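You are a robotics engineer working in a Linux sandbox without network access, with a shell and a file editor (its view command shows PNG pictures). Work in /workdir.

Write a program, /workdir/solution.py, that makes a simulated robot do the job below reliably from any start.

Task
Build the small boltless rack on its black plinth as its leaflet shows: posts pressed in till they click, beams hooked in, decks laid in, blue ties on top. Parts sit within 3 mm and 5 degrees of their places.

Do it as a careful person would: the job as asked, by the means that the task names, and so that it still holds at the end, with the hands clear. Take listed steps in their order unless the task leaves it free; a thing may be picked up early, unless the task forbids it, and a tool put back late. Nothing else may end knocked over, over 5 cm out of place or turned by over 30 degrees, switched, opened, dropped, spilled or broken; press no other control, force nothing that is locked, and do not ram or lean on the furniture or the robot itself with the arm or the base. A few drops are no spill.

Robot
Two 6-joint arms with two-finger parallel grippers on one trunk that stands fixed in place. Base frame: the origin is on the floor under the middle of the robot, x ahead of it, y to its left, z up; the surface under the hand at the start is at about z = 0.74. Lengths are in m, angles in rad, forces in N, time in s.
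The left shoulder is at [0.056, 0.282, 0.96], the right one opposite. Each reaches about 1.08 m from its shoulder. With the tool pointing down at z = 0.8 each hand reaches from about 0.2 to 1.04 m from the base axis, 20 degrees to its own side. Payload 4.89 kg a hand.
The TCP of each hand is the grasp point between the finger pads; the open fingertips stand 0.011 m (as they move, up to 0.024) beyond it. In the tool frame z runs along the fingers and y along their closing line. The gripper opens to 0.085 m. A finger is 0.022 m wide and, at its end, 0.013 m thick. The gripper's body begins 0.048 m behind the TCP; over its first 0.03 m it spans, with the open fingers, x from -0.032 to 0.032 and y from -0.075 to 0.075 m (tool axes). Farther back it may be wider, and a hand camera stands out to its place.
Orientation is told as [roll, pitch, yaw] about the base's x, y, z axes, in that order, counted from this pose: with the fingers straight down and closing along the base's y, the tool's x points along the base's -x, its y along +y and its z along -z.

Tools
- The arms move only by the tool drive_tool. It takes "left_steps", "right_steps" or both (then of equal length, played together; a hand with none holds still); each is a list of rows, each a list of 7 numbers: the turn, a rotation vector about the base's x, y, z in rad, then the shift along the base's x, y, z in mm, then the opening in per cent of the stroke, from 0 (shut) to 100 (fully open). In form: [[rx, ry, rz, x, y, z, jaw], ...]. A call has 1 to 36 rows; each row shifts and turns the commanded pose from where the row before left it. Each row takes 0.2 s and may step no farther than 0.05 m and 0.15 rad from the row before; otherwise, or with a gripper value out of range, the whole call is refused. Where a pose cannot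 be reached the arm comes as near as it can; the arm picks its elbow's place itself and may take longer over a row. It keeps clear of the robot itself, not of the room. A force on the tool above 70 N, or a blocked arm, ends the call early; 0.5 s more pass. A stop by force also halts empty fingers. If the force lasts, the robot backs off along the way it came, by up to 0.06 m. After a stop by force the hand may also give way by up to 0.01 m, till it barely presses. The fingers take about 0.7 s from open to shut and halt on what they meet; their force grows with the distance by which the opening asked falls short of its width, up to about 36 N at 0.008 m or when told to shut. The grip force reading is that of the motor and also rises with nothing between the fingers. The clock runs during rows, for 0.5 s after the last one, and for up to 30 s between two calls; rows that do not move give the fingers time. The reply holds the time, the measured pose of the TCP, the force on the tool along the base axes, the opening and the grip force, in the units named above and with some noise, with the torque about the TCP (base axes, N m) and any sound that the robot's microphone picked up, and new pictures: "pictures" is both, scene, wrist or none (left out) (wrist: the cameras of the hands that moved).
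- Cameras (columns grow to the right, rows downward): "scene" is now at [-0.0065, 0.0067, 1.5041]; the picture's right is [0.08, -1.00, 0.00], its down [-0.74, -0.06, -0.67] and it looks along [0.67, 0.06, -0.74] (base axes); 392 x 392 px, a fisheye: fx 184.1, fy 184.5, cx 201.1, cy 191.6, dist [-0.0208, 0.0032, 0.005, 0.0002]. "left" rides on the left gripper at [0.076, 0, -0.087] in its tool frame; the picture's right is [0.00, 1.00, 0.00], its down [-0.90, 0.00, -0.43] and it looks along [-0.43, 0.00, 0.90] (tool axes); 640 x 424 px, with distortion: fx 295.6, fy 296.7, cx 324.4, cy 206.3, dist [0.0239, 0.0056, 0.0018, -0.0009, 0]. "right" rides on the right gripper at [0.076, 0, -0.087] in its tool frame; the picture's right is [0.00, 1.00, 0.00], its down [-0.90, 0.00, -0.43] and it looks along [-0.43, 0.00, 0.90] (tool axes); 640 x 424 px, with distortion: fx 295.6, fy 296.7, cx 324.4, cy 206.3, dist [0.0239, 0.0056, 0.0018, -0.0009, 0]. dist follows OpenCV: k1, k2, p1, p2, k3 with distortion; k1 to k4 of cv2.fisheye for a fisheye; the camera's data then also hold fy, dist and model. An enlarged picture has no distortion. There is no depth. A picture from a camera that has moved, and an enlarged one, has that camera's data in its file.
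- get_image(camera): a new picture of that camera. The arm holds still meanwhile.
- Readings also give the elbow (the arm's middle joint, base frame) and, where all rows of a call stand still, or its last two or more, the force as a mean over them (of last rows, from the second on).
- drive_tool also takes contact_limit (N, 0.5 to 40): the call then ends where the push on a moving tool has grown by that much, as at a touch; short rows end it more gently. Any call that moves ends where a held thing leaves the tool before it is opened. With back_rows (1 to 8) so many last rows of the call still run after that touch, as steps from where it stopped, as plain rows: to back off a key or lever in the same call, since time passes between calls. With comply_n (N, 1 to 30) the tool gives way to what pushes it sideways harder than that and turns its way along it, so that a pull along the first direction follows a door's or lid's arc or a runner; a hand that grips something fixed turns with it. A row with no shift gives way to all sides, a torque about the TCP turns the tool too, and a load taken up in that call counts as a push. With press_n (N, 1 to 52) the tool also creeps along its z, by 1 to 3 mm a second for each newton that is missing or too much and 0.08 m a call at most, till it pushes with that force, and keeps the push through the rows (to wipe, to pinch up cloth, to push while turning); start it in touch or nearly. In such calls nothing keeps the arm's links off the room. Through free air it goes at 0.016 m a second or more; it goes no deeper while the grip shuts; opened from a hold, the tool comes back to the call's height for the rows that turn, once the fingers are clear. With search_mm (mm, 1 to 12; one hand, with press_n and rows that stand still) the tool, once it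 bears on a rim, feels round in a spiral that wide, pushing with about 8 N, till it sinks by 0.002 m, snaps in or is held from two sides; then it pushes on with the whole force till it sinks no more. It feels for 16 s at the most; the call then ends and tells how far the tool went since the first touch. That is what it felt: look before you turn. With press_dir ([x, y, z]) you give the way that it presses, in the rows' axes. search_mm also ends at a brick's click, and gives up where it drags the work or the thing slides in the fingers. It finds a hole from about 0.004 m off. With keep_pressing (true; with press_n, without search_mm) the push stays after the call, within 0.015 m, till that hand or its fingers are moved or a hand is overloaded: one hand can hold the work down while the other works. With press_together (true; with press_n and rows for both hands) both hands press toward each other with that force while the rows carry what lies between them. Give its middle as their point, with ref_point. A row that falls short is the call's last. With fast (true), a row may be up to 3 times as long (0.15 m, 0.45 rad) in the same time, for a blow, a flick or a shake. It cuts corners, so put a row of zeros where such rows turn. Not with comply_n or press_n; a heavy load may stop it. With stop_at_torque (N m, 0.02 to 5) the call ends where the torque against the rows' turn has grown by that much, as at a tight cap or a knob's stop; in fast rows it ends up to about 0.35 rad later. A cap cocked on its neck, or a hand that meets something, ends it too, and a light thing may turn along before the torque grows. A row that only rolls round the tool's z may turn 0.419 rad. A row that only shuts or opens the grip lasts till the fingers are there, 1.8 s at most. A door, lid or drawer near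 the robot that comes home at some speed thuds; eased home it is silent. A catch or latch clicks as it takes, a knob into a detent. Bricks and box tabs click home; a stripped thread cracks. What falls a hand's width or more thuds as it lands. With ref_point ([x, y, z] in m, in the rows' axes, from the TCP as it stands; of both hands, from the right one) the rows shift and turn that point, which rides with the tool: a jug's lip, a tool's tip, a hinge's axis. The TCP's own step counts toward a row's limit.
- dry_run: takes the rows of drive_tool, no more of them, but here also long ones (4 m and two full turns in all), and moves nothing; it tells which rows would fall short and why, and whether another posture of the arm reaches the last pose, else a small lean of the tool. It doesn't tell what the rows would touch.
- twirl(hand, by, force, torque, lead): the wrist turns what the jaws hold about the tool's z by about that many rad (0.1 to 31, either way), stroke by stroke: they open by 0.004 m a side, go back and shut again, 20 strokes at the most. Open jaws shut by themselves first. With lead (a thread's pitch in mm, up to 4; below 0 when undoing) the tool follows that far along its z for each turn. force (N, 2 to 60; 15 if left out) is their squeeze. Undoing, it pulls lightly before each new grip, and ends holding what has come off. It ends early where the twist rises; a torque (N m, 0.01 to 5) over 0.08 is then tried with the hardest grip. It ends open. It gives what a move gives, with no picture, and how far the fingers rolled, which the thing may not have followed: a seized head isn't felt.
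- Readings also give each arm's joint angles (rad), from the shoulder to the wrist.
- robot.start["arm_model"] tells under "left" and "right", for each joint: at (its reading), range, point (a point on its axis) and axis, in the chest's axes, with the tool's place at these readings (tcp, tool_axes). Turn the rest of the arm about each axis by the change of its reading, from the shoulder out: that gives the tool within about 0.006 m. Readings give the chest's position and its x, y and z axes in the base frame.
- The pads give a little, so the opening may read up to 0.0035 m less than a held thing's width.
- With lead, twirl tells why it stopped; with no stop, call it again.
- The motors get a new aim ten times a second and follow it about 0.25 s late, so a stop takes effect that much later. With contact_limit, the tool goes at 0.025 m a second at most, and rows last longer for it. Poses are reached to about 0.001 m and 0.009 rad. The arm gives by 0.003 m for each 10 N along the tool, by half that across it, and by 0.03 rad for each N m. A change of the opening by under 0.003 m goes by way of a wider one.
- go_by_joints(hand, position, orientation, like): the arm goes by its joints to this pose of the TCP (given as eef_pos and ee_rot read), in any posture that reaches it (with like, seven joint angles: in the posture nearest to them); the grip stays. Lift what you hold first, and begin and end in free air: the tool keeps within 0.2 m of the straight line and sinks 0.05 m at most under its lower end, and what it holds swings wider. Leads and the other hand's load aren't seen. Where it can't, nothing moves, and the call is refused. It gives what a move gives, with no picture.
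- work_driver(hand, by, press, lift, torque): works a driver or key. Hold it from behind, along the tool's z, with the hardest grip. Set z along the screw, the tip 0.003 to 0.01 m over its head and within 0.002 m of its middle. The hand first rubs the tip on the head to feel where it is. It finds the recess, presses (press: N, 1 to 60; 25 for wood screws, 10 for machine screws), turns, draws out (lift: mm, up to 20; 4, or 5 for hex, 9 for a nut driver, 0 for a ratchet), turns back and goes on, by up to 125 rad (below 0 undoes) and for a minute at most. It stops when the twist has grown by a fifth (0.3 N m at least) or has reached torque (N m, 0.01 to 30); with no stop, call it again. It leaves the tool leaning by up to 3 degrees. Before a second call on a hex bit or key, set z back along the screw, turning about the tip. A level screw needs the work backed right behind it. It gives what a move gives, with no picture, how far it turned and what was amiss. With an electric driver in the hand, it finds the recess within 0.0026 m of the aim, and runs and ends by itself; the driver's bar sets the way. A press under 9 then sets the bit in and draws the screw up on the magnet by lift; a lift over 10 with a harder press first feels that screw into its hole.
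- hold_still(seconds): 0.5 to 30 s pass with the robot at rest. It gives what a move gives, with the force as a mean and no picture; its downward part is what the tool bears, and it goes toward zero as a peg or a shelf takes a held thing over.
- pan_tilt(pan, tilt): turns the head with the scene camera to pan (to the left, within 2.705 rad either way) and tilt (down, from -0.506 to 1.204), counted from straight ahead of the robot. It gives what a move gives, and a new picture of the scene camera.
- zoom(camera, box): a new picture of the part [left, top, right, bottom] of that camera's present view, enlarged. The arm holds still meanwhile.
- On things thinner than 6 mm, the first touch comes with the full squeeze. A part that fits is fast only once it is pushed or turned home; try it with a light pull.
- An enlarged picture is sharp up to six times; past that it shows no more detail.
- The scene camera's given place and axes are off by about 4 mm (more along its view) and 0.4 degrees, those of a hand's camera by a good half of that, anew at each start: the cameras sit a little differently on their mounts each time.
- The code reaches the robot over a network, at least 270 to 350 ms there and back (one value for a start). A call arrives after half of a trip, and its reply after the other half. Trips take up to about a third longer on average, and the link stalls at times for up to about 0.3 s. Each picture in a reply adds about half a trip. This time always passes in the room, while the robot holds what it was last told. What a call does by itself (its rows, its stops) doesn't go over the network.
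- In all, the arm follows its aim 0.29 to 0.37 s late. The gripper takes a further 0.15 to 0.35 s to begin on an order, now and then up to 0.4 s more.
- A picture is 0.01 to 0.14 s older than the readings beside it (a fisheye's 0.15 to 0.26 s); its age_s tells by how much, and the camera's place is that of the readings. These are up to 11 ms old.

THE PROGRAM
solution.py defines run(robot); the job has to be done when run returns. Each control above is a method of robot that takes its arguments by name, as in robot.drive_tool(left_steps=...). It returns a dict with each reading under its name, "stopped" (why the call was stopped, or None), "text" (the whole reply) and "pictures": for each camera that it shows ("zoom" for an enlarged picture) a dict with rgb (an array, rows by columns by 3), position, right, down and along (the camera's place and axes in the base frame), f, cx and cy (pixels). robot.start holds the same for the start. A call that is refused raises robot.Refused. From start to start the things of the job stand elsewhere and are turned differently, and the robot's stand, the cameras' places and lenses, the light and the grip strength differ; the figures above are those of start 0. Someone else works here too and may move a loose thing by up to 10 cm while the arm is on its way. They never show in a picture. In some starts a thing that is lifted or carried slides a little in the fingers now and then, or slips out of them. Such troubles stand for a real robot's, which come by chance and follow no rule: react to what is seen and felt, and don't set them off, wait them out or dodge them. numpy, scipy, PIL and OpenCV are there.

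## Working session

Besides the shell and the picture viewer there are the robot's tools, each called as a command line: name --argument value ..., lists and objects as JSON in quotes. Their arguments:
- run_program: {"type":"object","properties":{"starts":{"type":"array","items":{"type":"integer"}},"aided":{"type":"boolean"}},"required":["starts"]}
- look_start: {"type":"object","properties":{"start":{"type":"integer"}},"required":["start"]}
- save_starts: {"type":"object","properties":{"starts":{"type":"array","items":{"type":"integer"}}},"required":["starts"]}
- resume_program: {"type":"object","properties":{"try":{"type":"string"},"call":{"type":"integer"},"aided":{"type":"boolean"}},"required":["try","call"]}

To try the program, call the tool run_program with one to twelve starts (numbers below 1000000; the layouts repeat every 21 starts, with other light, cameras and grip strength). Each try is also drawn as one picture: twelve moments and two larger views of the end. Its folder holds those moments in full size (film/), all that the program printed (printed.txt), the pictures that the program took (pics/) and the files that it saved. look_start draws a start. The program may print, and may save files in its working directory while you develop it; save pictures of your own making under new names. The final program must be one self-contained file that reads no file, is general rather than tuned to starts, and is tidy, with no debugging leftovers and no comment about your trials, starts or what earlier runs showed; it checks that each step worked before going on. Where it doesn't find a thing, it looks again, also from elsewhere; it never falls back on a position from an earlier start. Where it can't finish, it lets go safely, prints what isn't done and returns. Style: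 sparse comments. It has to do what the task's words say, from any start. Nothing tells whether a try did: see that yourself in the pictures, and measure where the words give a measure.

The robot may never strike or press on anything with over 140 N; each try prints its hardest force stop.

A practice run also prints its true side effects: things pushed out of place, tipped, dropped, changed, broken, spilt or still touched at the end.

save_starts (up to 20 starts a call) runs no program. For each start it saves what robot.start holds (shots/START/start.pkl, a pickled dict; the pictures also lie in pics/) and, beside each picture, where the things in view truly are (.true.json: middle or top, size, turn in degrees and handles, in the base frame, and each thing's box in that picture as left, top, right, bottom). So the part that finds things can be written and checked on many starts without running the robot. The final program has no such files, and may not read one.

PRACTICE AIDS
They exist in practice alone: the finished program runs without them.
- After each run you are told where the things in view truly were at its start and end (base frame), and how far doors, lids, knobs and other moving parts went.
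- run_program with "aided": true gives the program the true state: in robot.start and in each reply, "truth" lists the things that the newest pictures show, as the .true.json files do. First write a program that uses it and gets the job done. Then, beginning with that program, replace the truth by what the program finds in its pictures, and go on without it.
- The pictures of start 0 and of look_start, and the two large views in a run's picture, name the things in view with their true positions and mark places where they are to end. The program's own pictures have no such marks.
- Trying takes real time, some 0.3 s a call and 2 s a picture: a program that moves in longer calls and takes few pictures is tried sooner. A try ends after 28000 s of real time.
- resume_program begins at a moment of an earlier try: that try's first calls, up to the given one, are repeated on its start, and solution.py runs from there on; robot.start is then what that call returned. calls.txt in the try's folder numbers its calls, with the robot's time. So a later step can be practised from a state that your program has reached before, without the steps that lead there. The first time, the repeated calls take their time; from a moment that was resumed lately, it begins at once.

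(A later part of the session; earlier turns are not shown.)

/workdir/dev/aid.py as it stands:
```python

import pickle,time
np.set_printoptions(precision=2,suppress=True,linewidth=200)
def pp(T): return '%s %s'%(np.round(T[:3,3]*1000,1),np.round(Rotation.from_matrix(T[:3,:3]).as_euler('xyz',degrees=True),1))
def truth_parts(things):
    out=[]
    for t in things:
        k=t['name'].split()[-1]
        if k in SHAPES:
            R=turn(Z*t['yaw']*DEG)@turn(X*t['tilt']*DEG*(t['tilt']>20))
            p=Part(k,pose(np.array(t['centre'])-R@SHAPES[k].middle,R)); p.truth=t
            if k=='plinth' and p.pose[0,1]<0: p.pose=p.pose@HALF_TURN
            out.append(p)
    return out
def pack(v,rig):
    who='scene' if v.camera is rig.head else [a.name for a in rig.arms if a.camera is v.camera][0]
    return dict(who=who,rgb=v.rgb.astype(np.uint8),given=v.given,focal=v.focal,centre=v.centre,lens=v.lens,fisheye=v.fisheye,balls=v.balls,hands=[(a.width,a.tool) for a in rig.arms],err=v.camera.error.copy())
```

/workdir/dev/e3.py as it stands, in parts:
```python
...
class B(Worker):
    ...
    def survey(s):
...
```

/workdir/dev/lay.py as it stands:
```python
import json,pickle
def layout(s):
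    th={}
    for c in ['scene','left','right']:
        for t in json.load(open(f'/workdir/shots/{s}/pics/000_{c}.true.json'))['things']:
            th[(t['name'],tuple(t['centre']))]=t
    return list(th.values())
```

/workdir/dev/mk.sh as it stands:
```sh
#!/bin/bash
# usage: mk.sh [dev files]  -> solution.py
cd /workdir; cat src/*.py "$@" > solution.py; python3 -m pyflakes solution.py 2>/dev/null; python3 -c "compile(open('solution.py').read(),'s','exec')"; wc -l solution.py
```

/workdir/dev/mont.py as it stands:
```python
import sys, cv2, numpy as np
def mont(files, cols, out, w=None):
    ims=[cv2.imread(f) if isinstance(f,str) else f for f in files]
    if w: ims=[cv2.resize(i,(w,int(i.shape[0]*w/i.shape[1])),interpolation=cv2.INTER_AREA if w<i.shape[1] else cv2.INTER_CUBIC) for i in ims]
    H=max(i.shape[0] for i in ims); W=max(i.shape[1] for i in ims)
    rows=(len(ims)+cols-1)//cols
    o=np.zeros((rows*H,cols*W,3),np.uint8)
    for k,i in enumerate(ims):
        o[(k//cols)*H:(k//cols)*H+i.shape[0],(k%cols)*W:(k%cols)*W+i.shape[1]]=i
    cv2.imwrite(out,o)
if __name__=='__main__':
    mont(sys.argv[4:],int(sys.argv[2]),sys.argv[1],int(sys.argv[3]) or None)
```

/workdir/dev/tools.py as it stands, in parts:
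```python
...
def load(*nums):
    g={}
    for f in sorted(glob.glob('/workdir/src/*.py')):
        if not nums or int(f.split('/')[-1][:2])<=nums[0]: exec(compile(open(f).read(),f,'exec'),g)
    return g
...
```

View /workdir/dev/m.png

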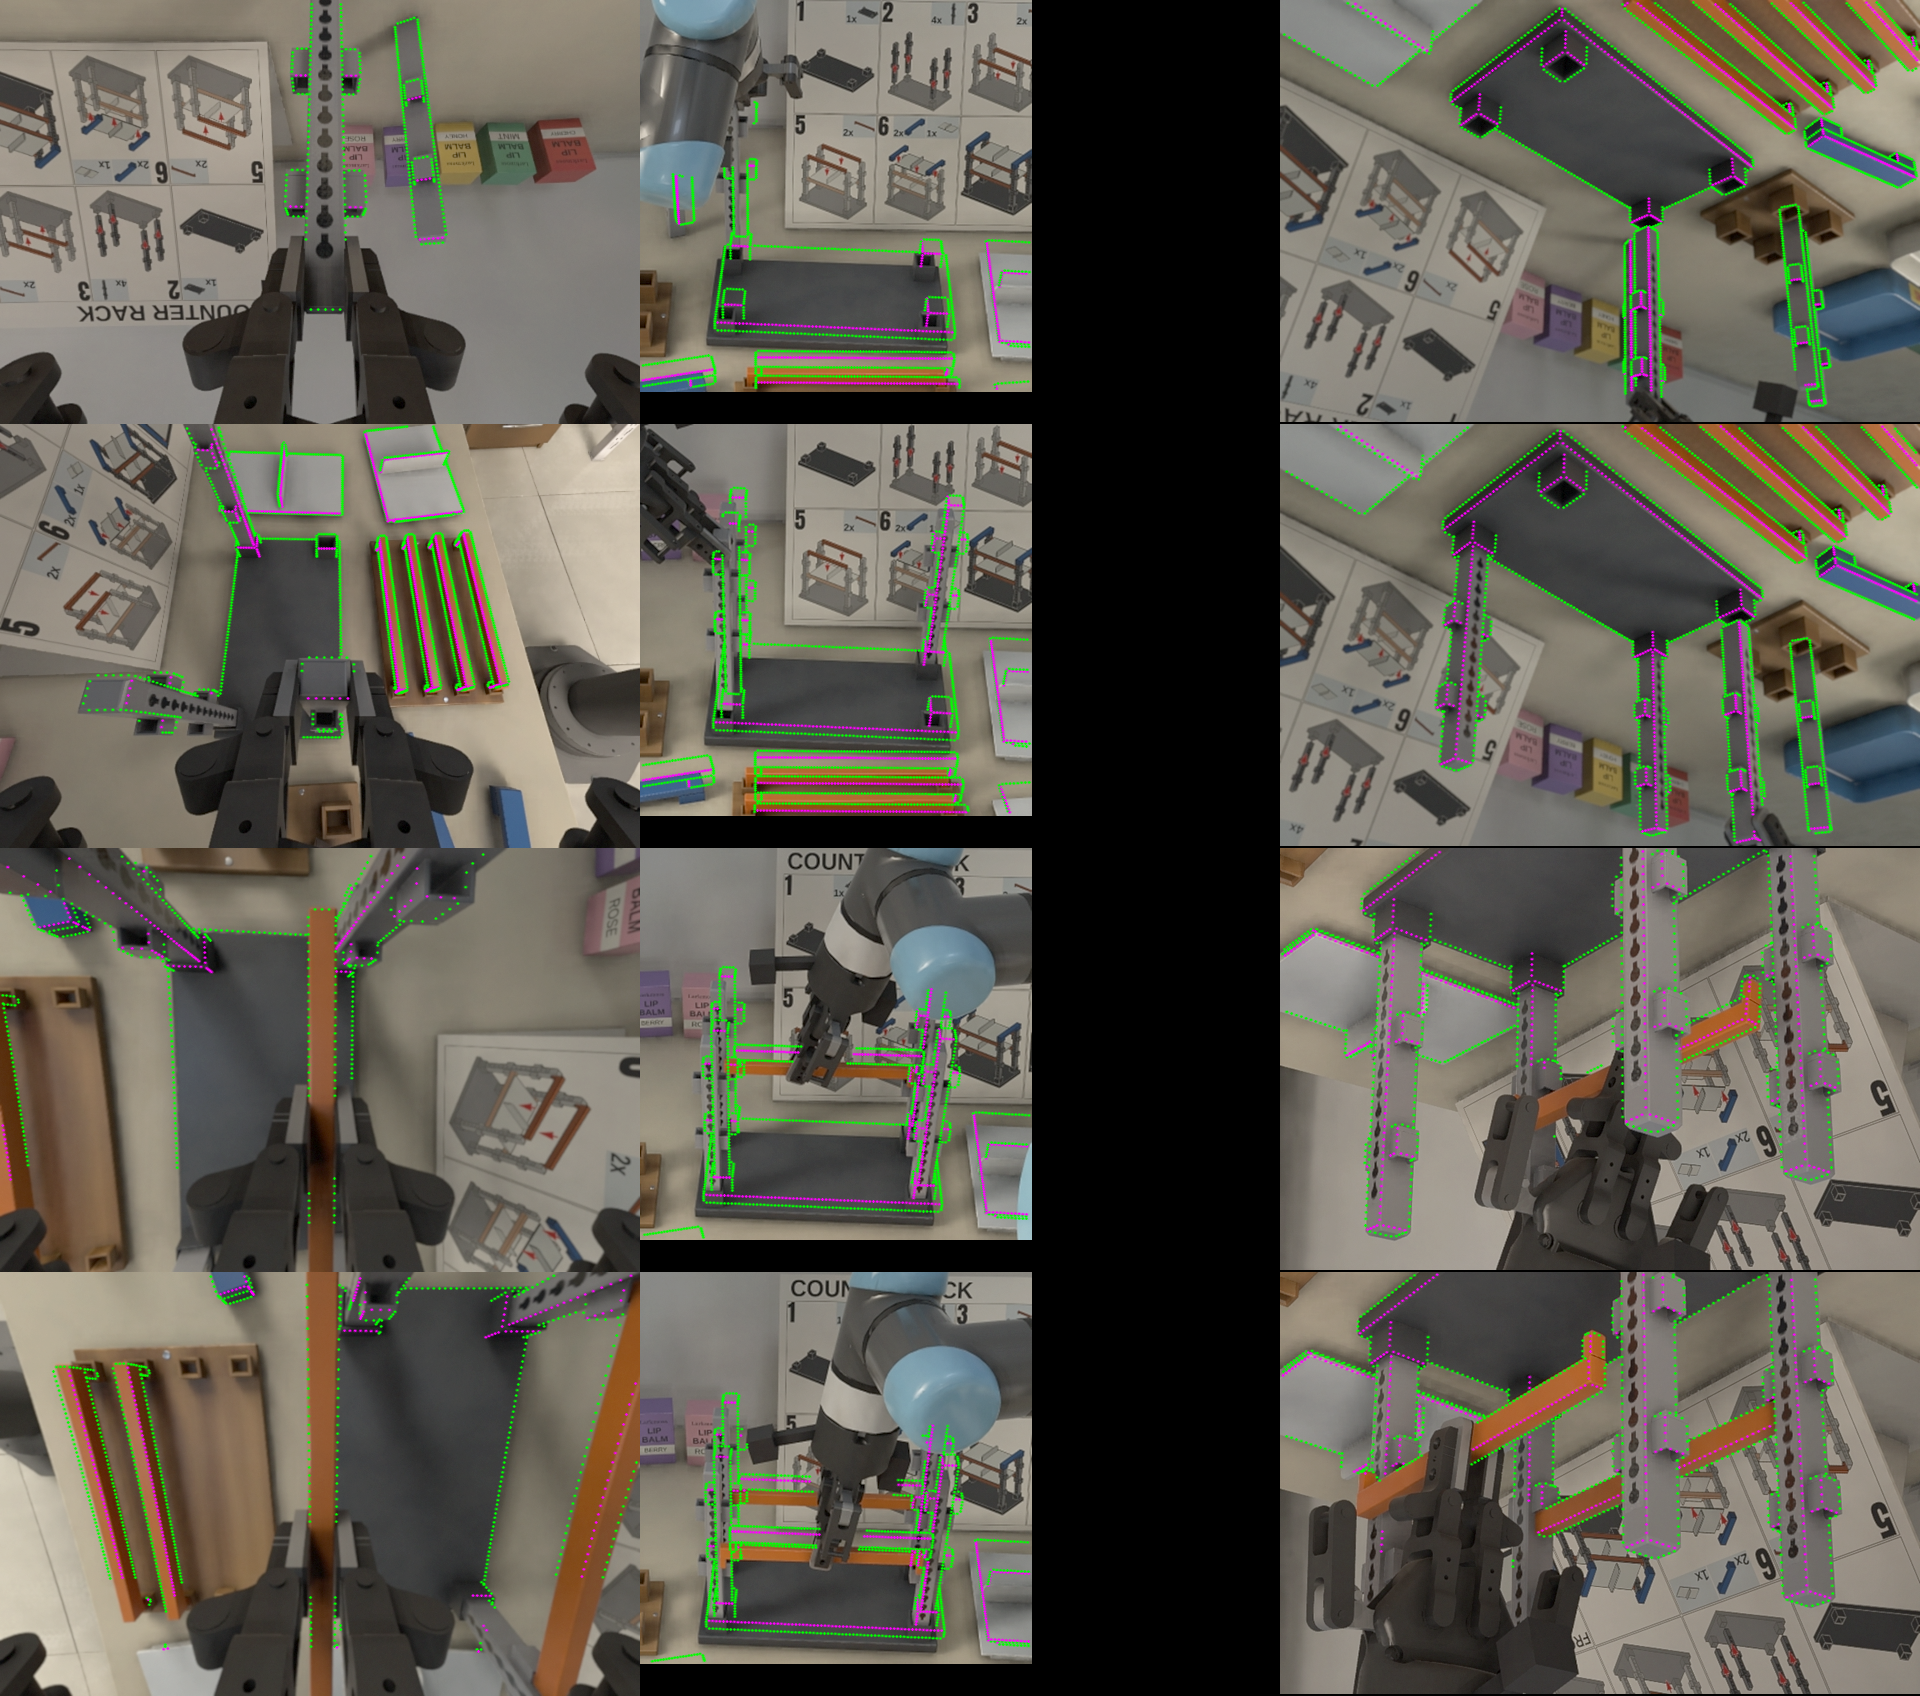

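```bash
cd /workdir && sed -i '/print(a.name,rig.reply/d' dev/e2.py && dev/mk.sh dev/aid.py dev/e2.py
```

```text
909 solution.py
```

run_program --starts '[22,23,25,26,27,28,29,30,31,32]' --aided true

```text
start 22: the program ran to its end; ended at 60 s after 21 calls; force stops 0; side effects: none; picture: runs/013_start22/film.png
truly, at the start (base frame, m): rack plinth middle [0.916, -0.188, 0.759], turned -85.0 degrees; rack beam middle [0.621, -0.285, 0.753], turned -88.0 degrees; rack beam middle [0.753, -0.358, 0.753], turned -6.0 degrees; rack deck middle [0.749, -0.474, 0.757], turned 180.0 degrees; rack beam middle [0.728, -0.185, 0.761], turned -90.0 degrees; rack beam middle [0.765, -0.185, 0.761], turned -90.0 degrees; rack deck middle [0.933, -0.45, 0.757], turned -92.0 degrees; end tie middle [0.682, 0.083, 0.75], turned 4.0 degrees; end tie middle [0.773, 0.024, 0.75], turned -12.0 degrees; rack post middle [1.036, -0.019, 0.842], turned -99.0 degrees; rack post middle [0.703, -0.042, 0.842], turned 45.0 degrees; rack post middle [1.093, 0.083, 0.842], turned 61.0 degrees; rack post middle [0.866, 0.072, 0.85], turned 41.0 degrees; white tray middle [0.73, 0.34, 0.76], turned -90.0 degrees
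truly, at the end (base frame, m): rack plinth middle [0.916, -0.188, 0.759], turned -85.0 degrees; rack beam middle [0.621, -0.285, 0.753], turned -88.0 degrees; rack beam middle [0.753, -0.358, 0.753], turned -6.0 degrees; rack deck middle [0.749, -0.474, 0.757], turned 180.0 degrees; rack beam middle [0.728, -0.185, 0.761], turned -90.0 degrees; rack beam middle [0.765, -0.185, 0.761], turned -90.0 degrees; rack deck middle [0.933, -0.45, 0.757], turned -92.0 degrees; end tie middle [0.682, 0.083, 0.75], turned 4.0 degrees; end tie middle [0.773, 0.024, 0.75], turned -12.0 degrees; rack post middle [1.036, -0.019, 0.842], turned -99.0 degrees; rack post middle [0.703, -0.042, 0.842], turned 45.0 degrees; rack post middle [1.093, 0.083, 0.842], turned 61.0 degrees; rack post middle [0.866, 0.072, 0.85], turned 41.0 degrees

start 23: the program ran to its end; ended at 58 s after 20 calls; force stops 0; side effects: none; picture: runs/013_start23/film.png
truly, at the start (base frame, m): rack plinth middle [0.894, -0.173, 0.759], turned -77.0 degrees; rack beam middle [0.654, -0.185, 0.761], turned -90.0 degrees; rack beam middle [0.691, -0.185, 0.761], turned -90.0 degrees; rack deck middle [0.708, -0.435, 0.757], turned -168.0 degrees; rack beam middle [0.728, -0.185, 0.761], turned -90.0 degrees; rack beam middle [0.765, -0.185, 0.761], turned -90.0 degrees; rack deck middle [0.881, -0.431, 0.757], turned -91.0 degrees; end tie middle [0.683, 0.004, 0.75], turned 81.0 degrees; end tie middle [0.717, 0.148, 0.75], turned -85.0 degrees; rack post middle [0.876, 0.071, 0.85], turned 149.0 degrees; rack post middle [0.991, 0.146, 0.842], turned 129.0 degrees; rack post middle [0.663, 0.092, 0.842], turned -148.0 degrees; rack post middle [0.767, 0.086, 0.842], turned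 38.0 degrees; white tray middle [0.73, 0.34, 0.76], turned -90.0 degrees
truly, at the end (base frame, m): rack plinth middle [0.894, -0.173, 0.759], turned -77.0 degrees; rack beam middle [0.654, -0.185, 0.761], turned -90.0 degrees; rack beam middle [0.691, -0.185, 0.761], turned -90.0 degrees; rack deck middle [0.708, -0.435, 0.757], turned -168.0 degrees; rack beam middle [0.728, -0.185, 0.761], turned -90.0 degrees; rack beam middle [0.765, -0.185, 0.761], turned -90.0 degrees; rack deck middle [0.881, -0.431, 0.757], turned -91.0 degrees; end tie middle [0.683, 0.004, 0.75], turned 81.0 degrees; end tie middle [0.717, 0.148, 0.75], turned -85.0 degrees; rack post middle [0.876, 0.071, 0.85], turned 149.0 degrees; rack post middle [0.991, 0.146, 0.842], turned 129.0 degrees; rack post middle [0.663, 0.092, 0.842], turned -148.0 degrees; rack post middle [0.767, 0.086, 0.842], turned 38.0 degrees

start 25: the program ran to its end; ended at 55 s after 20 calls; force stops 0; side effects: none; picture: runs/013_start25/film.png
truly, at the start (base frame, m): rack plinth middle [0.89, -0.135, 0.759], turned -90.0 degrees; rack beam middle [0.597, -0.093, 0.745], turned 94.0 degrees; rack beam middle [0.691, -0.135, 0.761], turned -90.0 degrees; rack deck middle [0.708, -0.375, 0.757], turned 53.0 degrees; rack beam middle [0.728, -0.135, 0.761], turned -90.0 degrees; rack beam middle [0.996, -0.113, 0.753], turned -89.0 degrees; rack deck middle [0.89, -0.39, 0.757], turned -92.0 degrees; end tie middle [0.67, 0.115, 0.75], turned 3.0 degrees; end tie middle [0.74, 0.115, 0.75], turned -2.0 degrees; rack post middle [0.625, 0.074, 0.842], turned -118.0 degrees; rack post middle [0.888, 0.12, 0.85], turned 108.0 degrees; rack post middle [0.901, 0.232, 0.842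], turned -146.0 degrees; rack post middle [0.799, 0.057, 0.842], turned -37.0 degrees; white tray middle [0.73, 0.39, 0.76], turned -90.0 degrees
truly, at the end (base frame, m): rack plinth middle [0.89, -0.135, 0.759], turned -90.0 degrees; rack beam middle [0.597, -0.093, 0.745], turned 94.0 degrees; rack beam middle [0.691, -0.135, 0.761], turned -90.0 degrees; rack deck middle [0.708, -0.375, 0.757], turned 53.0 degrees; rack beam middle [0.728, -0.135, 0.761], turned -90.0 degrees; rack beam middle [0.996, -0.113, 0.753], turned -89.0 degrees; rack deck middle [0.89, -0.39, 0.757], turned -92.0 degrees; end tie middle [0.67, 0.115, 0.75], turned 3.0 degrees; end tie middle [0.74, 0.115, 0.75], turned -2.0 degrees; rack post middle [0.625, 0.074, 0.842], turned -118.0 degrees; rack post middle [0.888, 0.12, 0.85], turned 108.0 degrees; rack post middle [0.901, 0.232, 0.842], turned -146.0 degrees; rack post middle [0.799, 0.057, 0.842], turned -37.0 degrees

start 26: the program ran to its end; ended at 53 s after 20 calls; force stops 0; side effects: none; picture: runs/013_start26/film.png
truly, at the start (base frame, m): rack plinth middle [0.758, -0.019, 0.759], turned -139.0 degrees; rack beam middle [0.595, 0.174, 0.759], turned 47.0 degrees; rack beam middle [0.641, 0.158, 0.761], turned -135.0 degrees; rack deck middle [0.448, -0.038, 0.757], turned -131.0 degrees; rack beam middle [0.667, 0.132, 0.761], turned -135.0 degrees; rack beam middle [0.693, 0.106, 0.761], turned -135.0 degrees; rack deck middle [0.546, -0.148, 0.757], turned -134.0 degrees; end tie middle [0.812, 0.388, 0.75], turned 124.0 degrees; end tie middle [0.823, 0.318, 0.75], turned 140.0 degrees; rack post middle [0.888, 0.114, 0.842], turned -85.0 degrees; rack post middle [1.044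, 0.173, 0.842], turned -53.0 degrees; rack post middle [0.892, 0.311, 0.842], turned 105.0 degrees; rack post middle [0.955, -0.014, 0.842], turned 123.0 degrees; counter rack leaflet middle [0.839, -0.252, 0.873], turned -129.0 degrees
truly, at the end (base frame, m): rack plinth middle [0.758, -0.019, 0.759], turned -139.0 degrees; rack beam middle [0.595, 0.174, 0.759], turned 47.0 degrees; rack beam middle [0.641, 0.158, 0.761], turned -135.0 degrees; rack deck middle [0.448, -0.038, 0.757], turned -131.0 degrees; rack beam middle [0.667, 0.132, 0.761], turned -135.0 degrees; rack beam middle [0.693, 0.106, 0.761], turned -135.0 degrees; rack deck middle [0.546, -0.148, 0.757], turned -134.0 degrees; end tie middle [0.812, 0.388, 0.75], turned 124.0 degrees; end tie middle [0.823, 0.318, 0.75], turned 140.0 degrees; rack post middle [0.888, 0.114, 0.842], turned -85.0 degrees; rack post middle [1.044, 0.173, 0.842], turned -53.0 degrees; rack post middle [0.892, 0.311, 0.842], turned 105.0 degrees; rack post middle [0.955, -0.014, 0.842], turned 123.0 degrees; counter rack leaflet middle [0.839, -0.252, 0.873], turned -129.0 degrees

start 27: the program ran to its end; ended at 52 s after 20 calls; force stops 0; side effects: none; picture: runs/013_start27/film.png
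truly, at the start (base frame, m): rack plinth middle [0.768, 0.018, 0.759], turned -141.0 degrees; rack beam middle [0.615, 0.184, 0.761], turned -135.0 degrees; rack beam middle [0.641, 0.158, 0.761], turned -135.0 degrees; rack deck middle [0.491, -0.071, 0.757], turned -135.0 degrees; rack beam middle [0.667, 0.132, 0.761], turned -135.0 degrees; rack beam middle [0.693, 0.106, 0.761], turned -135.0 degrees; rack deck middle [0.596, -0.181, 0.757], turned -142.0 degrees; end tie middle [0.781, 0.313, 0.75], turned -96.0 degrees; end tie middle [0.856, 0.386, 0.75], turned -117.0 degrees; rack post middle [0.943, 0.318, 0.843], turned 166.0 degrees; rack post middle [1.11, 0.209, 0.842], turned 24.0 degrees; rack post middle [0.651, 0.277, 0.842], turned -157.0 degrees; rack post middle [0.97, 0.038, 0.842], turned -138.0 degrees; counter rack leaflet middle [0.851, -0.207, 0.873], turned -131.0 degrees
truly, at the end (base frame, m): rack plinth middle [0.768, 0.018, 0.759], turned -141.0 degrees; rack beam middle [0.615, 0.184, 0.761], turned -135.0 degrees; rack beam middle [0.641, 0.158, 0.761], turned -135.0 degrees; rack deck middle [0.491, -0.071, 0.757], turned -135.0 degrees; rack beam middle [0.667, 0.132, 0.761], turned -135.0 degrees; rack beam middle [0.693, 0.106, 0.761], turned -135.0 degrees; rack deck middle [0.596, -0.181, 0.757], turned -142.0 degrees; end tie middle [0.781, 0.313, 0.75], turned -96.0 degrees; end tie middle [0.856, 0.386, 0.75], turned -117.0 degrees; rack post middle [0.943, 0.318, 0.843], turned 166.0 degrees; rack post middle [1.11, 0.209, 0.842], turned 24.0 degrees; rack post middle [0.651, 0.277, 0.842], turned -157.0 degrees; rack post middle [0.97, 0.038, 0.842], turned -138.0 degrees

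start 28: the program ran to its end; ended at 55 s after 20 calls; force stops 0; side effects: none; picture: runs/013_start28/film.png
truly, at the start (base frame, m): rack plinth middle [0.896, -0.122, 0.759], turned -89.0 degrees; rack beam middle [0.654, -0.135, 0.761], turned -90.0 degrees; rack beam middle [0.691, -0.135, 0.761], turned -90.0 degrees; rack deck middle [0.716, -0.386, 0.757], turned 107.0 degrees; rack beam middle [0.895, 0.039, 0.753], turned 2.0 degrees; rack beam middle [0.765, -0.135, 0.761], turned -90.0 degrees; rack deck middle [0.89, -0.39, 0.757], turned -84.0 degrees; end tie middle [0.668, 0.145, 0.75], turned -2.0 degrees; end tie middle [0.71, 0.104, 0.75], turned 2.0 degrees; rack post middle [0.789, 0.147, 0.842], turned -122.0 degrees; rack post middle [0.906, 0.25, 0.842], turned -77.0 degrees; rack post middle [0.76, 0.003, 0.842], turned -66.0 degrees; rack post middle [0.624, -0.021, 0.842], turned 80.0 degrees; white tray middle [0.73, 0.39, 0.76], turned -90.0 degrees
truly, at the end (base frame, m): rack plinth middle [0.896, -0.122, 0.759], turned -89.0 degrees; rack beam middle [0.654, -0.135, 0.761], turned -90.0 degrees; rack beam middle [0.691, -0.135, 0.761], turned -90.0 degrees; rack deck middle [0.716, -0.386, 0.757], turned 107.0 degrees; rack beam middle [0.895, 0.039, 0.753], turned 2.0 degrees; rack beam middle [0.765, -0.135, 0.761], turned -90.0 degrees; rack deck middle [0.89, -0.39, 0.757], turned -84.0 degrees; end tie middle [0.668, 0.145, 0.75], turned -2.0 degrees; end tie middle [0.71, 0.104, 0.75], turned 2.0 degrees; rack post middle [0.789, 0.147, 0.842], turned -122.0 degrees; rack post middle [0.906, 0.25, 0.842], turned -77.0 degrees; rack post middle [0.76, 0.003, 0.842], turned -66.0 degrees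; rack post middle [0.624, -0.021, 0.842], turned 80.0 degrees

start 29: the program ran to its end; ended at 54 s after 20 calls; force stops 0; side effects: none; picture: runs/013_start29/film.png
truly, at the start (base frame, m): rack plinth middle [0.868, -0.056, 0.759], turned -89.0 degrees; rack beam middle [0.623, -0.05, 0.753], turned -94.0 degrees; rack beam middle [0.656, 0.154, 0.753], turned -58.0 degrees; rack deck middle [0.711, -0.327, 0.757], turned -114.0 degrees; rack beam middle [0.729, -0.085, 0.761], turned -90.0 degrees; rack beam middle [0.766, -0.085, 0.761], turned -90.0 degrees; rack deck middle [0.908, -0.315, 0.757], turned -88.0 degrees; end tie middle [0.783, 0.168, 0.75], turned 179.0 degrees; end tie middle [0.74, 0.165, 0.75], turned -2.0 degrees; rack post middle [1.057, 0.215, 0.75], turned 102.0 degrees; rack post middle [0.995, 0.272, 0.842], turned 80.0 degrees; rack post middle [0.861, 0.334, 0.782], turned 91.0 degrees; rack post middle [0.743, 0.066, 0.842], turned 81.0 degrees
truly, at the end (base frame, m): rack plinth middle [0.868, -0.056, 0.759], turned -89.0 degrees; rack beam middle [0.623, -0.05, 0.753], turned -94.0 degrees; rack beam middle [0.656, 0.154, 0.753], turned -58.0 degrees; rack deck middle [0.711, -0.327, 0.757], turned -114.0 degrees; rack beam middle [0.729, -0.085, 0.761], turned -90.0 degrees; rack beam middle [0.766, -0.085, 0.761], turned -90.0 degrees; rack deck middle [0.908, -0.315, 0.757], turned -88.0 degrees; end tie middle [0.783, 0.168, 0.75], turned 179.0 degrees; end tie middle [0.74, 0.165, 0.75], turned -2.0 degrees; rack post middle [1.057, 0.215, 0.75], turned 102.0 degrees; rack post middle [0.995, 0.272, 0.842], turned 80.0 degrees; rack post middle [0.861, 0.334, 0.782], turned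 91.0 degrees; rack post middle [0.743, 0.066, 0.842], turned 81.0 degrees

start 30: the program ran to its end; ended at 56 s after 20 calls; force stops 0; side effects: none; picture: runs/013_start30/film.png
truly, at the start (base frame, m): rack plinth middle [0.9, -0.086, 0.759], turned -91.0 degrees; rack beam middle [0.654, -0.085, 0.761], turned -90.0 degrees; rack beam middle [0.691, -0.085, 0.761], turned -90.0 degrees; rack deck middle [0.723, -0.364, 0.757], turned 74.0 degrees; rack beam middle [0.728, -0.085, 0.761], turned -90.0 degrees; rack beam middle [0.765, -0.085, 0.761], turned -90.0 degrees; rack deck middle [0.912, -0.331, 0.757], turned -95.0 degrees; end tie middle [0.71, 0.223, 0.75], turned -107.0 degrees; end tie middle [0.751, 0.121, 0.75], turned -135.0 degrees; rack post middle [0.648, 0.122, 0.842], turned -34.0 degrees; rack post middle [1.035, 0.123, 0.842], turned 81.0 degrees; rack post middle [0.614, 0.045, 0.842], turned 62.0 degrees; rack post middle [1.017, 0.295, 0.842], turned 33.0 degrees
truly, at the end (base frame, m): rack plinth middle [0.9, -0.086, 0.759], turned -91.0 degrees; rack beam middle [0.654, -0.085, 0.761], turned -90.0 degrees; rack beam middle [0.691, -0.085, 0.761], turned -90.0 degrees; rack deck middle [0.723, -0.364, 0.757], turned 74.0 degrees; rack beam middle [0.728, -0.085, 0.761], turned -90.0 degrees; rack beam middle [0.765, -0.085, 0.761], turned -90.0 degrees; rack deck middle [0.912, -0.331, 0.757], turned -95.0 degrees; end tie middle [0.71, 0.223, 0.75], turned -107.0 degrees; end tie middle [0.751, 0.121, 0.75], turned -135.0 degrees; rack post middle [0.648, 0.122, 0.842], turned -34.0 degrees; rack post middle [1.035, 0.123, 0.842], turned 81.0 degrees; rack post middle [0.614, 0.045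, 0.842], turned 62.0 degrees; rack post middle [1.017, 0.295, 0.842], turned 33.0 degrees

start 31: the program ran to its end; ended at 51 s after 20 calls; force stops 0; side effects: none; picture: runs/013_start31/film.png
truly, at the start (base frame, m): rack plinth middle [0.873, -0.016, 0.759], turned -83.0 degrees; rack beam middle [0.654, -0.035, 0.761], turned -90.0 degrees; rack beam middle [0.691, -0.035, 0.761], turned -90.0 degrees; rack deck middle [0.683, -0.299, 0.757], turned -84.0 degrees; rack beam middle [0.728, -0.035, 0.761], turned -90.0 degrees; rack beam middle [0.765, -0.035, 0.761], turned -90.0 degrees; rack deck middle [0.926, -0.272, 0.757], turned -109.0 degrees; end tie middle [0.654, 0.188, 0.75], turned -3.0 degrees; end tie middle [0.925, 0.359, 0.75], turned -98.0 degrees; rack post middle [0.722, 0.196, 0.842], turned 128.0 degrees; rack post middle [0.894, 0.219, 0.85], turned -104.0 degrees; rack post middle [0.777, 0.163, 0.842], turned -64.0 degrees; rack post middle [0.723, 0.286, 0.842], turned 42.0 degrees; white tray middle [0.73, 0.49, 0.76], turned -90.0 degrees
truly, at the end (base frame, m): rack plinth middle [0.873, -0.016, 0.759], turned -83.0 degrees; rack beam middle [0.654, -0.035, 0.761], turned -90.0 degrees; rack beam middle [0.691, -0.035, 0.761], turned -90.0 degrees; rack deck middle [0.683, -0.299, 0.757], turned -84.0 degrees; rack beam middle [0.728, -0.035, 0.761], turned -90.0 degrees; rack beam middle [0.765, -0.035, 0.761], turned -90.0 degrees; rack deck middle [0.926, -0.272, 0.757], turned -109.0 degrees; end tie middle [0.654, 0.188, 0.75], turned -3.0 degrees; end tie middle [0.925, 0.359, 0.75], turned -98.0 degrees; rack post middle [0.722, 0.196, 0.842], turned 128.0 degrees; rack post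 middle [0.894, 0.219, 0.85], turned -104.0 degrees; rack post middle [0.777, 0.163, 0.842], turned -64.0 degrees; rack post middle [0.723, 0.286, 0.842], turned 42.0 degrees

start 32: the program ran to its end; ended at 57 s after 20 calls; force stops 0; side effects: none; picture: runs/013_start32/film.png
truly, at the start (base frame, m): rack plinth middle [0.911, -0.088, 0.759], turned -87.0 degrees; rack beam middle [0.653, -0.073, 0.761], turned -85.0 degrees; rack beam middle [0.691, -0.085, 0.761], turned -90.0 degrees; rack deck middle [0.702, -0.353, 0.757], turned -87.0 degrees; rack beam middle [0.728, -0.085, 0.761], turned -90.0 degrees; rack beam middle [0.765, -0.085, 0.761], turned -90.0 degrees; rack deck middle [0.88, -0.37, 0.757], turned 70.0 degrees; end tie middle [0.656, 0.202, 0.75], turned 138.0 degrees; end tie middle [0.761, 0.14, 0.75], turned 11.0 degrees; rack post middle [1.011, 0.139, 0.842], turned 39.0 degrees; rack post middle [0.795, 0.251, 0.843], turned 124.0 degrees; rack post middle [0.684, 0.064, 0.842], turned -115.0 degrees; rack post middle [0.879, 0.293, 0.842], turned -55.0 degrees
truly, at the end (base frame, m): rack plinth middle [0.911, -0.088, 0.759], turned -87.0 degrees; rack beam middle [0.653, -0.073, 0.761], turned -85.0 degrees; rack beam middle [0.691, -0.085, 0.761], turned -90.0 degrees; rack deck middle [0.702, -0.353, 0.757], turned -87.0 degrees; rack beam middle [0.728, -0.085, 0.761], turned -90.0 degrees; rack beam middle [0.765, -0.085, 0.761], turned -90.0 degrees; rack deck middle [0.88, -0.37, 0.757], turned 70.0 degrees; end tie middle [0.656, 0.202, 0.75], turned 138.0 degrees; end tie middle [0.761, 0.14, 0.75], turned 11.0 degrees; rack post middle [1.011, 0.139, 0.842], turned 39.0 degrees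; rack post middle [0.795, 0.251, 0.843], turned 124.0 degrees; rack post middle [0.684, 0.064, 0.842], turned -115.0 degrees; rack post middle [0.879, 0.293, 0.842], turned -55.0 degrees
```

```bash
cd /workdir; ls -ld --time-style=full-iso runs/013*
```

```text
drwxr-xr-x 4 agent agent 4096 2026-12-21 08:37:10.771044624 +0000 runs/013_start22
drwxr-xr-x 4 agent agent 4096 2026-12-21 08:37:07.255044498 +0000 runs/013_start23
drwxr-xr-x 4 agent agent 4096 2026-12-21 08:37:38.431045613 +0000 runs/013_start25
drwxr-xr-x 4 agent agent 4096 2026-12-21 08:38:03.295046503 +0000 runs/013_start26
drwxr-xr-x 4 agent agent 4096 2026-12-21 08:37:39.707045659 +0000 runs/013_start27
drwxr-xr-x 4 agent agent 4096 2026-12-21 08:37:07.219044497 +0000 runs/013_start28
drwxr-xr-x 4 agent agent 4096 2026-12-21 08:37:06.963044488 +0000 runs/013_start29
drwxr-xr-x 4 agent agent 4096 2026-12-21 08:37:39.427045649 +0000 runs/013_start30
drwxr-xr-x 4 agent agent 4096 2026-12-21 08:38:00.575046405 +0000 runs/013_start31
drwxr-xr-x 4 agent agent 4096 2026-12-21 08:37:41.615045727 +0000 runs/013_start32
```

run_program --starts '[33,34,35,36,37,38,39,40,41]' --aided true

```text
start 33: the program ran to its end; ended at 52 s after 20 calls; force stops 0; side effects: none; picture: runs/014_start33/film.png
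truly, at the start (base frame, m): rack plinth middle [0.727, 0.072, 0.759], turned -140.0 degrees; rack beam middle [0.544, 0.255, 0.761], turned -135.0 degrees; rack beam middle [0.57, 0.229, 0.761], turned -135.0 degrees; rack deck middle [0.403, 0.046, 0.757], turned -131.0 degrees; rack beam middle [0.596, 0.203, 0.761], turned -135.0 degrees; rack beam middle [0.607, 0.142, 0.756], turned -145.0 degrees; rack deck middle [0.547, -0.12, 0.757], turned -144.0 degrees; end tie middle [0.735, 0.435, 0.75], turned -58.0 degrees; end tie middle [0.798, 0.399, 0.75], turned -30.0 degrees; rack post middle [0.983, 0.075, 0.842], turned -174.0 degrees; rack post middle [0.956, 0.193, 0.842], turned 21.0 degrees; rack post middle [0.825, 0.249, 0.85], turned 27.0 degrees; rack post middle [0.86, 0.367, 0.842], turned -10.0 degrees; counter rack leaflet middle [0.794, -0.189, 0.873], turned -125.0 degrees
truly, at the end (base frame, m): rack plinth middle [0.727, 0.072, 0.759], turned -140.0 degrees; rack beam middle [0.544, 0.255, 0.761], turned -135.0 degrees; rack beam middle [0.57, 0.229, 0.761], turned -135.0 degrees; rack deck middle [0.403, 0.046, 0.757], turned -131.0 degrees; rack beam middle [0.596, 0.203, 0.761], turned -135.0 degrees; rack beam middle [0.607, 0.142, 0.756], turned -145.0 degrees; rack deck middle [0.547, -0.12, 0.757], turned -144.0 degrees; end tie middle [0.735, 0.435, 0.75], turned -58.0 degrees; end tie middle [0.798, 0.399, 0.75], turned -30.0 degrees; rack post middle [0.983, 0.075, 0.842], turned -174.0 degrees; rack post middle [0.956, 0.193, 0.842], turned 21.0 degrees; rack post middle [0.825, 0.249, 0.85], turned 27.0 degrees; rack post middle [0.86, 0.367, 0.842], turned -10.0 degrees; counter rack leaflet middle [0.794, -0.189, 0.873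], turned -125.0 degrees

start 34: the program ran to its end; ended at 53 s after 20 calls; force stops 0; side effects: none; picture: runs/014_start34/film.png
truly, at the start (base frame, m): rack plinth middle [0.871, -0.118, 0.759], turned -89.0 degrees; rack beam middle [0.63, -0.134, 0.753], turned -90.0 degrees; rack beam middle [0.691, -0.135, 0.761], turned -90.0 degrees; rack deck middle [0.697, -0.4, 0.757], turned -84.0 degrees; rack beam middle [0.728, -0.135, 0.761], turned -90.0 degrees; rack beam middle [0.765, -0.135, 0.761], turned -90.0 degrees; rack deck middle [0.863, -0.419, 0.757], turned 74.0 degrees; end tie middle [0.651, 0.147, 0.75], turned 3.0 degrees; end tie middle [0.747, 0.151, 0.75], turned -57.0 degrees; rack post middle [0.722, 0.056, 0.842], turned 33.0 degrees; rack post middle [1.045, 0.056, 0.842], turned 89.0 degrees; rack post middle [0.875, 0.268, 0.842], turned 90.0 degrees; rack post middle [0.962, 0.057, 0.842], turned -28.0 degrees
truly, at the end (base frame, m): rack plinth middle [0.871, -0.118, 0.759], turned -89.0 degrees; rack beam middle [0.63, -0.134, 0.753], turned -90.0 degrees; rack beam middle [0.691, -0.135, 0.761], turned -90.0 degrees; rack deck middle [0.697, -0.4, 0.757], turned -84.0 degrees; rack beam middle [0.728, -0.135, 0.761], turned -90.0 degrees; rack beam middle [0.765, -0.135, 0.761], turned -90.0 degrees; rack deck middle [0.863, -0.419, 0.757], turned 74.0 degrees; end tie middle [0.651, 0.147, 0.75], turned 3.0 degrees; end tie middle [0.747, 0.151, 0.75], turned -57.0 degrees; rack post middle [0.722, 0.056, 0.842], turned 33.0 degrees; rack post middle [1.045, 0.056, 0.842], turned 89.0 degrees; rack post middle [0.875, 0.268, 0.842], turned 90.0 degrees; rack post middle [0.962, 0.057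, 0.842], turned -28.0 degrees

start 35: the program ran to its end; ended at 56 s after 20 calls; force stops 0; side effects: none; picture: runs/014_start35/film.png
truly, at the start (base frame, m): rack plinth middle [0.897, -0.118, 0.759], turned -100.0 degrees; rack beam middle [0.629, -0.016, 0.753], turned -88.0 degrees; rack beam middle [0.691, -0.135, 0.761], turned -90.0 degrees; rack deck middle [0.692, -0.399, 0.757], turned 86.0 degrees; rack beam middle [0.728, -0.135, 0.761], turned -90.0 degrees; rack beam middle [0.763, -0.107, 0.759], turned -86.0 degrees; rack deck middle [0.841, -0.385, 0.757], turned -97.0 degrees; end tie middle [0.716, 0.176, 0.75], turned -66.0 degrees; end tie middle [0.992, 0.161, 0.75], turned 175.0 degrees; rack post middle [0.904, 0.207, 0.843], turned 87.0 degrees; rack post middle [1.044, 0.135, 0.842], turned 14.0 degrees; rack post middle [0.89, 0.11, 0.85], turned 27.0 degrees; rack post middle [0.67, 0.051, 0.842], turned 3.0 degrees
truly, at the end (base frame, m): rack plinth middle [0.897, -0.118, 0.759], turned -100.0 degrees; rack beam middle [0.629, -0.016, 0.753], turned -88.0 degrees; rack beam middle [0.691, -0.135, 0.761], turned -90.0 degrees; rack deck middle [0.692, -0.399, 0.757], turned 86.0 degrees; rack beam middle [0.728, -0.135, 0.761], turned -90.0 degrees; rack beam middle [0.763, -0.107, 0.759], turned -86.0 degrees; rack deck middle [0.841, -0.385, 0.757], turned -97.0 degrees; end tie middle [0.716, 0.176, 0.75], turned -66.0 degrees; end tie middle [0.992, 0.161, 0.75], turned 175.0 degrees; rack post middle [0.904, 0.207, 0.843], turned 87.0 degrees; rack post middle [1.044, 0.135, 0.842], turned 14.0 degrees; rack post middle [0.89, 0.11, 0.85], turned 27.0 degrees; rack post middle [0.67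, 0.051, 0.842], turned 3.0 degrees

start 36: the program ran to its end; ended at 54 s after 20 calls; force stops 0; side effects: none; picture: runs/014_start36/film.png
truly, at the start (base frame, m): rack plinth middle [0.873, 0.014, 0.759], turned -93.0 degrees; rack beam middle [0.625, 0.049, 0.753], turned 90.0 degrees; rack beam middle [0.692, 0.015, 0.761], turned -90.0 degrees; rack deck middle [0.698, -0.228, 0.757], turned -85.0 degrees; rack beam middle [0.729, 0.015, 0.761], turned -90.0 degrees; rack beam middle [0.766, 0.015, 0.761], turned -90.0 degrees; rack deck middle [0.914, -0.241, 0.757], turned -153.0 degrees; end tie middle [0.682, 0.264, 0.75], turned 168.0 degrees; end tie middle [1.05, 0.175, 0.75], turned 144.0 degrees; rack post middle [0.812, 0.194, 0.842], turned 158.0 degrees; rack post middle [0.885, 0.291, 0.85], turned 72.0 degrees; rack post middle [0.736, 0.203, 0.842], turned -81.0 degrees; rack post middle [0.753, 0.296, 0.842], turned -180.0 degrees; white tray middle [0.73, 0.54, 0.76], turned -90.0 degrees
truly, at the end (base frame, m): rack plinth middle [0.873, 0.014, 0.759], turned -93.0 degrees; rack beam middle [0.625, 0.049, 0.753], turned 90.0 degrees; rack beam middle [0.692, 0.015, 0.761], turned -90.0 degrees; rack deck middle [0.698, -0.228, 0.757], turned -85.0 degrees; rack beam middle [0.729, 0.015, 0.761], turned -90.0 degrees; rack beam middle [0.766, 0.015, 0.761], turned -90.0 degrees; rack deck middle [0.914, -0.241, 0.757], turned -153.0 degrees; end tie middle [0.682, 0.264, 0.75], turned 168.0 degrees; end tie middle [1.05, 0.175, 0.75], turned 144.0 degrees; rack post middle [0.812, 0.194, 0.842], turned 158.0 degrees; rack post middle [0.885, 0.291, 0.85], turned 72.0 degrees; rack post middle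 [0.736, 0.203, 0.842], turned -81.0 degrees; rack post middle [0.753, 0.296, 0.842], turned -180.0 degrees

start 37: the program ran to its end; ended at 54 s after 20 calls; force stops 0; side effects: none; picture: runs/014_start37/film.png
truly, at the start (base frame, m): rack plinth middle [0.89, -0.085, 0.759], turned -90.0 degrees; rack beam middle [0.655, -0.085, 0.761], turned -90.0 degrees; rack beam middle [0.692, -0.085, 0.761], turned -90.0 degrees; rack deck middle [0.707, -0.343, 0.757], turned -77.0 degrees; rack beam middle [0.731, -0.033, 0.759], turned -92.0 degrees; rack beam middle [0.766, -0.085, 0.761], turned -90.0 degrees; rack deck middle [0.909, -0.318, 0.757], turned -179.0 degrees; end tie middle [0.657, 0.11, 0.75], turned -149.0 degrees; end tie middle [0.739, 0.177, 0.75], turned -13.0 degrees; rack post middle [0.986, 0.088, 0.842], turned 82.0 degrees; rack post middle [0.807, 0.219, 0.842], turned 127.0 degrees; rack post middle [0.704, 0.112, 0.778], turned 119.0 degrees; rack post middle [0.896, 0.288, 0.842], turned 141.0 degrees; white tray middle [0.73, 0.44, 0.76], turned -90.0 degrees
truly, at the end (base frame, m): rack plinth middle [0.89, -0.085, 0.759], turned -90.0 degrees; rack beam middle [0.655, -0.085, 0.761], turned -90.0 degrees; rack beam middle [0.692, -0.085, 0.761], turned -90.0 degrees; rack deck middle [0.707, -0.343, 0.757], turned -77.0 degrees; rack beam middle [0.731, -0.033, 0.759], turned -92.0 degrees; rack beam middle [0.766, -0.085, 0.761], turned -90.0 degrees; rack deck middle [0.909, -0.318, 0.757], turned -179.0 degrees; end tie middle [0.657, 0.11, 0.75], turned -149.0 degrees; end tie middle [0.739, 0.177, 0.75], turned -13.0 degrees; rack post middle [0.986, 0.088, 0.842], turned 82.0 degrees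; rack post middle [0.807, 0.219, 0.842], turned 127.0 degrees; rack post middle [0.704, 0.112, 0.778], turned 119.0 degrees; rack post middle [0.896, 0.288, 0.842], turned 141.0 degrees

start 38: the program ran to its end; ended at 61 s after 21 calls; force stops 0; side effects: none; picture: runs/014_start38/film.png
truly, at the start (base frame, m): rack plinth middle [0.936, -0.156, 0.759], turned -98.0 degrees; rack beam middle [0.704, -0.135, 0.761], turned -90.0 degrees; rack beam middle [0.741, -0.135, 0.761], turned -90.0 degrees; rack deck middle [0.746, -0.389, 0.757], turned -106.0 degrees; rack beam middle [0.778, -0.135, 0.761], turned -90.0 degrees; rack beam middle [0.815, -0.135, 0.761], turned -90.0 degrees; rack deck middle [0.926, -0.417, 0.757], turned -103.0 degrees; end tie middle [0.723, 0.096, 0.75], turned -170.0 degrees; end tie middle [1.014, 0.233, 0.75], turned -81.0 degrees; rack post middle [0.806, 0.162, 0.842], turned 144.0 degrees; rack post middle [0.903, 0.219, 0.842], turned -88.0 degrees; rack post middle [1.04, 0.056, 0.842], turned -98.0 degrees; rack post middle [0.799, 0.046, 0.842], turned 90.0 degrees; white tray middle [0.78, 0.39, 0.76], turned -90.0 degrees
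truly, at the end (base frame, m): rack plinth middle [0.936, -0.156, 0.759], turned -98.0 degrees; rack beam middle [0.704, -0.135, 0.761], turned -90.0 degrees; rack beam middle [0.741, -0.135, 0.761], turned -90.0 degrees; rack deck middle [0.746, -0.389, 0.757], turned -106.0 degrees; rack beam middle [0.778, -0.135, 0.761], turned -90.0 degrees; rack beam middle [0.815, -0.135, 0.761], turned -90.0 degrees; rack deck middle [0.926, -0.417, 0.757], turned -103.0 degrees; end tie middle [0.723, 0.096, 0.75], turned -170.0 degrees; end tie middle [1.014, 0.233, 0.75], turned -81.0 degrees; rack post middle [0.806, 0.162, 0.842], turned 144.0 degrees; rack post middle [0.903, 0.219, 0.842], turned -88.0 degrees; rack post middle [1.04, 0.056, 0.842], turned -98.0 degrees; rack post middle [0.799, 0.046, 0.842], turned 90.0 degrees

start 39: the program ran to its end; ended at 54 s after 20 calls; force stops 0; side effects: none; picture: runs/014_start39/film.png
truly, at the start (base frame, m): rack plinth middle [0.894, -0.1, 0.759], turned -87.0 degrees; rack beam middle [0.654, -0.085, 0.761], turned -90.0 degrees; rack beam middle [0.691, -0.085, 0.761], turned -90.0 degrees; rack deck middle [0.712, -0.358, 0.757], turned -9.0 degrees; rack beam middle [0.728, -0.085, 0.761], turned -90.0 degrees; rack beam middle [0.696, -0.25, 0.753], turned -5.0 degrees; rack deck middle [0.93, -0.357, 0.757], turned -86.0 degrees; end tie middle [0.671, 0.177, 0.75], turned 18.0 degrees; end tie middle [0.773, 0.123, 0.75], turned 24.0 degrees; rack post middle [0.858, 0.25, 0.843], turned -132.0 degrees; rack post middle [0.667, 0.06, 0.842], turned 55.0 degrees; rack post middle [1.017, 0.169, 0.842], turned -133.0 degrees; rack post middle [0.978, 0.285, 0.842], turned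 8.0 degrees
truly, at the end (base frame, m): rack plinth middle [0.894, -0.1, 0.759], turned -87.0 degrees; rack beam middle [0.654, -0.085, 0.761], turned -90.0 degrees; rack beam middle [0.691, -0.085, 0.761], turned -90.0 degrees; rack deck middle [0.712, -0.358, 0.757], turned -9.0 degrees; rack beam middle [0.728, -0.085, 0.761], turned -90.0 degrees; rack beam middle [0.696, -0.25, 0.753], turned -5.0 degrees; rack deck middle [0.93, -0.357, 0.757], turned -86.0 degrees; end tie middle [0.671, 0.177, 0.75], turned 18.0 degrees; end tie middle [0.773, 0.123, 0.75], turned 24.0 degrees; rack post middle [0.858, 0.25, 0.843], turned -132.0 degrees; rack post middle [0.667, 0.06, 0.842], turned 55.0 degrees; rack post middle [1.017, 0.169, 0.842], turned -133.0 degrees; rack post middle [0.978, 0.285, 0.842], turned 8.0 degrees

start 40: the program ran to its end; ended at 52 s after 20 calls; force stops 0; side effects: none; picture: runs/014_start40/film.png
truly, at the start (base frame, m): rack plinth middle [0.89, 0.015, 0.759], turned -90.0 degrees; rack beam middle [0.615, 0.03, 0.753], turned -97.0 degrees; rack beam middle [0.664, 0.028, 0.761], turned 88.0 degrees; rack deck middle [0.723, -0.236, 0.757], turned -91.0 degrees; rack beam middle [0.729, 0.015, 0.761], turned -90.0 degrees; rack beam middle [0.773, 0.026, 0.758], turned 78.0 degrees; rack deck middle [0.914, -0.271, 0.757], turned 16.0 degrees; end tie middle [0.653, 0.289, 0.75], turned -151.0 degrees; end tie middle [0.732, 0.225, 0.75], turned 0.0 degrees; rack post middle [0.749, 0.335, 0.842], turned -31.0 degrees; rack post middle [0.776, 0.171, 0.842], turned -86.0 degrees; rack post middle [0.843, 0.183, 0.842], turned -31.0 degrees; rack post middle [0.791, 0.259, 0.842], turned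 132.0 degrees
truly, at the end (base frame, m): rack plinth middle [0.89, 0.015, 0.759], turned -90.0 degrees; rack beam middle [0.615, 0.03, 0.753], turned -97.0 degrees; rack beam middle [0.664, 0.028, 0.761], turned 88.0 degrees; rack deck middle [0.723, -0.236, 0.757], turned -91.0 degrees; rack beam middle [0.729, 0.015, 0.761], turned -90.0 degrees; rack beam middle [0.773, 0.026, 0.758], turned 78.0 degrees; rack deck middle [0.914, -0.271, 0.757], turned 16.0 degrees; end tie middle [0.653, 0.289, 0.75], turned -151.0 degrees; end tie middle [0.732, 0.225, 0.75], turned 0.0 degrees; rack post middle [0.749, 0.335, 0.842], turned -31.0 degrees; rack post middle [0.776, 0.171, 0.842], turned -86.0 degrees; rack post middle [0.843, 0.183, 0.842], turned -31.0 degrees; rack post middle [0.791, 0.259, 0.842], turned 132.0 degrees

start 41: the program ran to its end; ended at 52 s after 20 calls; force stops 0; side effects: none; picture: runs/014_start41/film.png
truly, at the start (base frame, m): rack plinth middle [0.882, -0.067, 0.759], turned -97.0 degrees; rack beam middle [0.657, -0.035, 0.759], turned 87.0 degrees; rack beam middle [0.691, -0.085, 0.761], turned -90.0 degrees; rack deck middle [0.694, -0.357, 0.757], turned -88.0 degrees; rack beam middle [0.728, -0.085, 0.761], turned -90.0 degrees; rack beam middle [0.765, -0.085, 0.761], turned -90.0 degrees; rack deck middle [0.854, -0.321, 0.757], turned 78.0 degrees; end tie middle [0.702, 0.19, 0.75], turned -10.0 degrees; end tie middle [0.782, 0.169, 0.75], turned 5.0 degrees; rack post middle [1.001, 0.279, 0.842], turned -55.0 degrees; rack post middle [0.712, 0.086, 0.842], turned -29.0 degrees; rack post middle [1.013, 0.107, 0.842], turned 157.0 degrees; rack post middle [0.934, 0.334, 0.842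], turned 142.0 degrees
truly, at the end (base frame, m): rack plinth middle [0.882, -0.067, 0.759], turned -97.0 degrees; rack beam middle [0.657, -0.035, 0.759], turned 87.0 degrees; rack beam middle [0.691, -0.085, 0.761], turned -90.0 degrees; rack deck middle [0.694, -0.357, 0.757], turned -88.0 degrees; rack beam middle [0.728, -0.085, 0.761], turned -90.0 degrees; rack beam middle [0.765, -0.085, 0.761], turned -90.0 degrees; rack deck middle [0.854, -0.321, 0.757], turned 78.0 degrees; end tie middle [0.702, 0.19, 0.75], turned -10.0 degrees; end tie middle [0.782, 0.169, 0.75], turned 5.0 degrees; rack post middle [1.001, 0.279, 0.842], turned -55.0 degrees; rack post middle [0.712, 0.086, 0.842], turned -29.0 degrees; rack post middle [1.013, 0.107, 0.842], turned 157.0 degrees; rack post middle [0.934, 0.334, 0.842], turned 142.0 degrees
```

```bash
cd /workdir; cat > dev/t4.py <<'E'
from tools import *
ims=[]
for s in range(21,42):
    S,tr=pickle.load(open(glob.glob(f'/workdir/runs/01[134]_start{s}/survey.pkl')[0],'rb'))
    i=S[int(sys.argv[1])]['rgb'][:,:,::-1].copy(); cv2.putText(i,str(s),(5,25),0,1,(0,255,255),2); ims.append(i)
mont(ims,int(sys.argv[2]),'/workdir/dev/m.png',int(sys.argv[3]))
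E
python3 dev/t4.py 9 4 480
```

```text
(no output)
```

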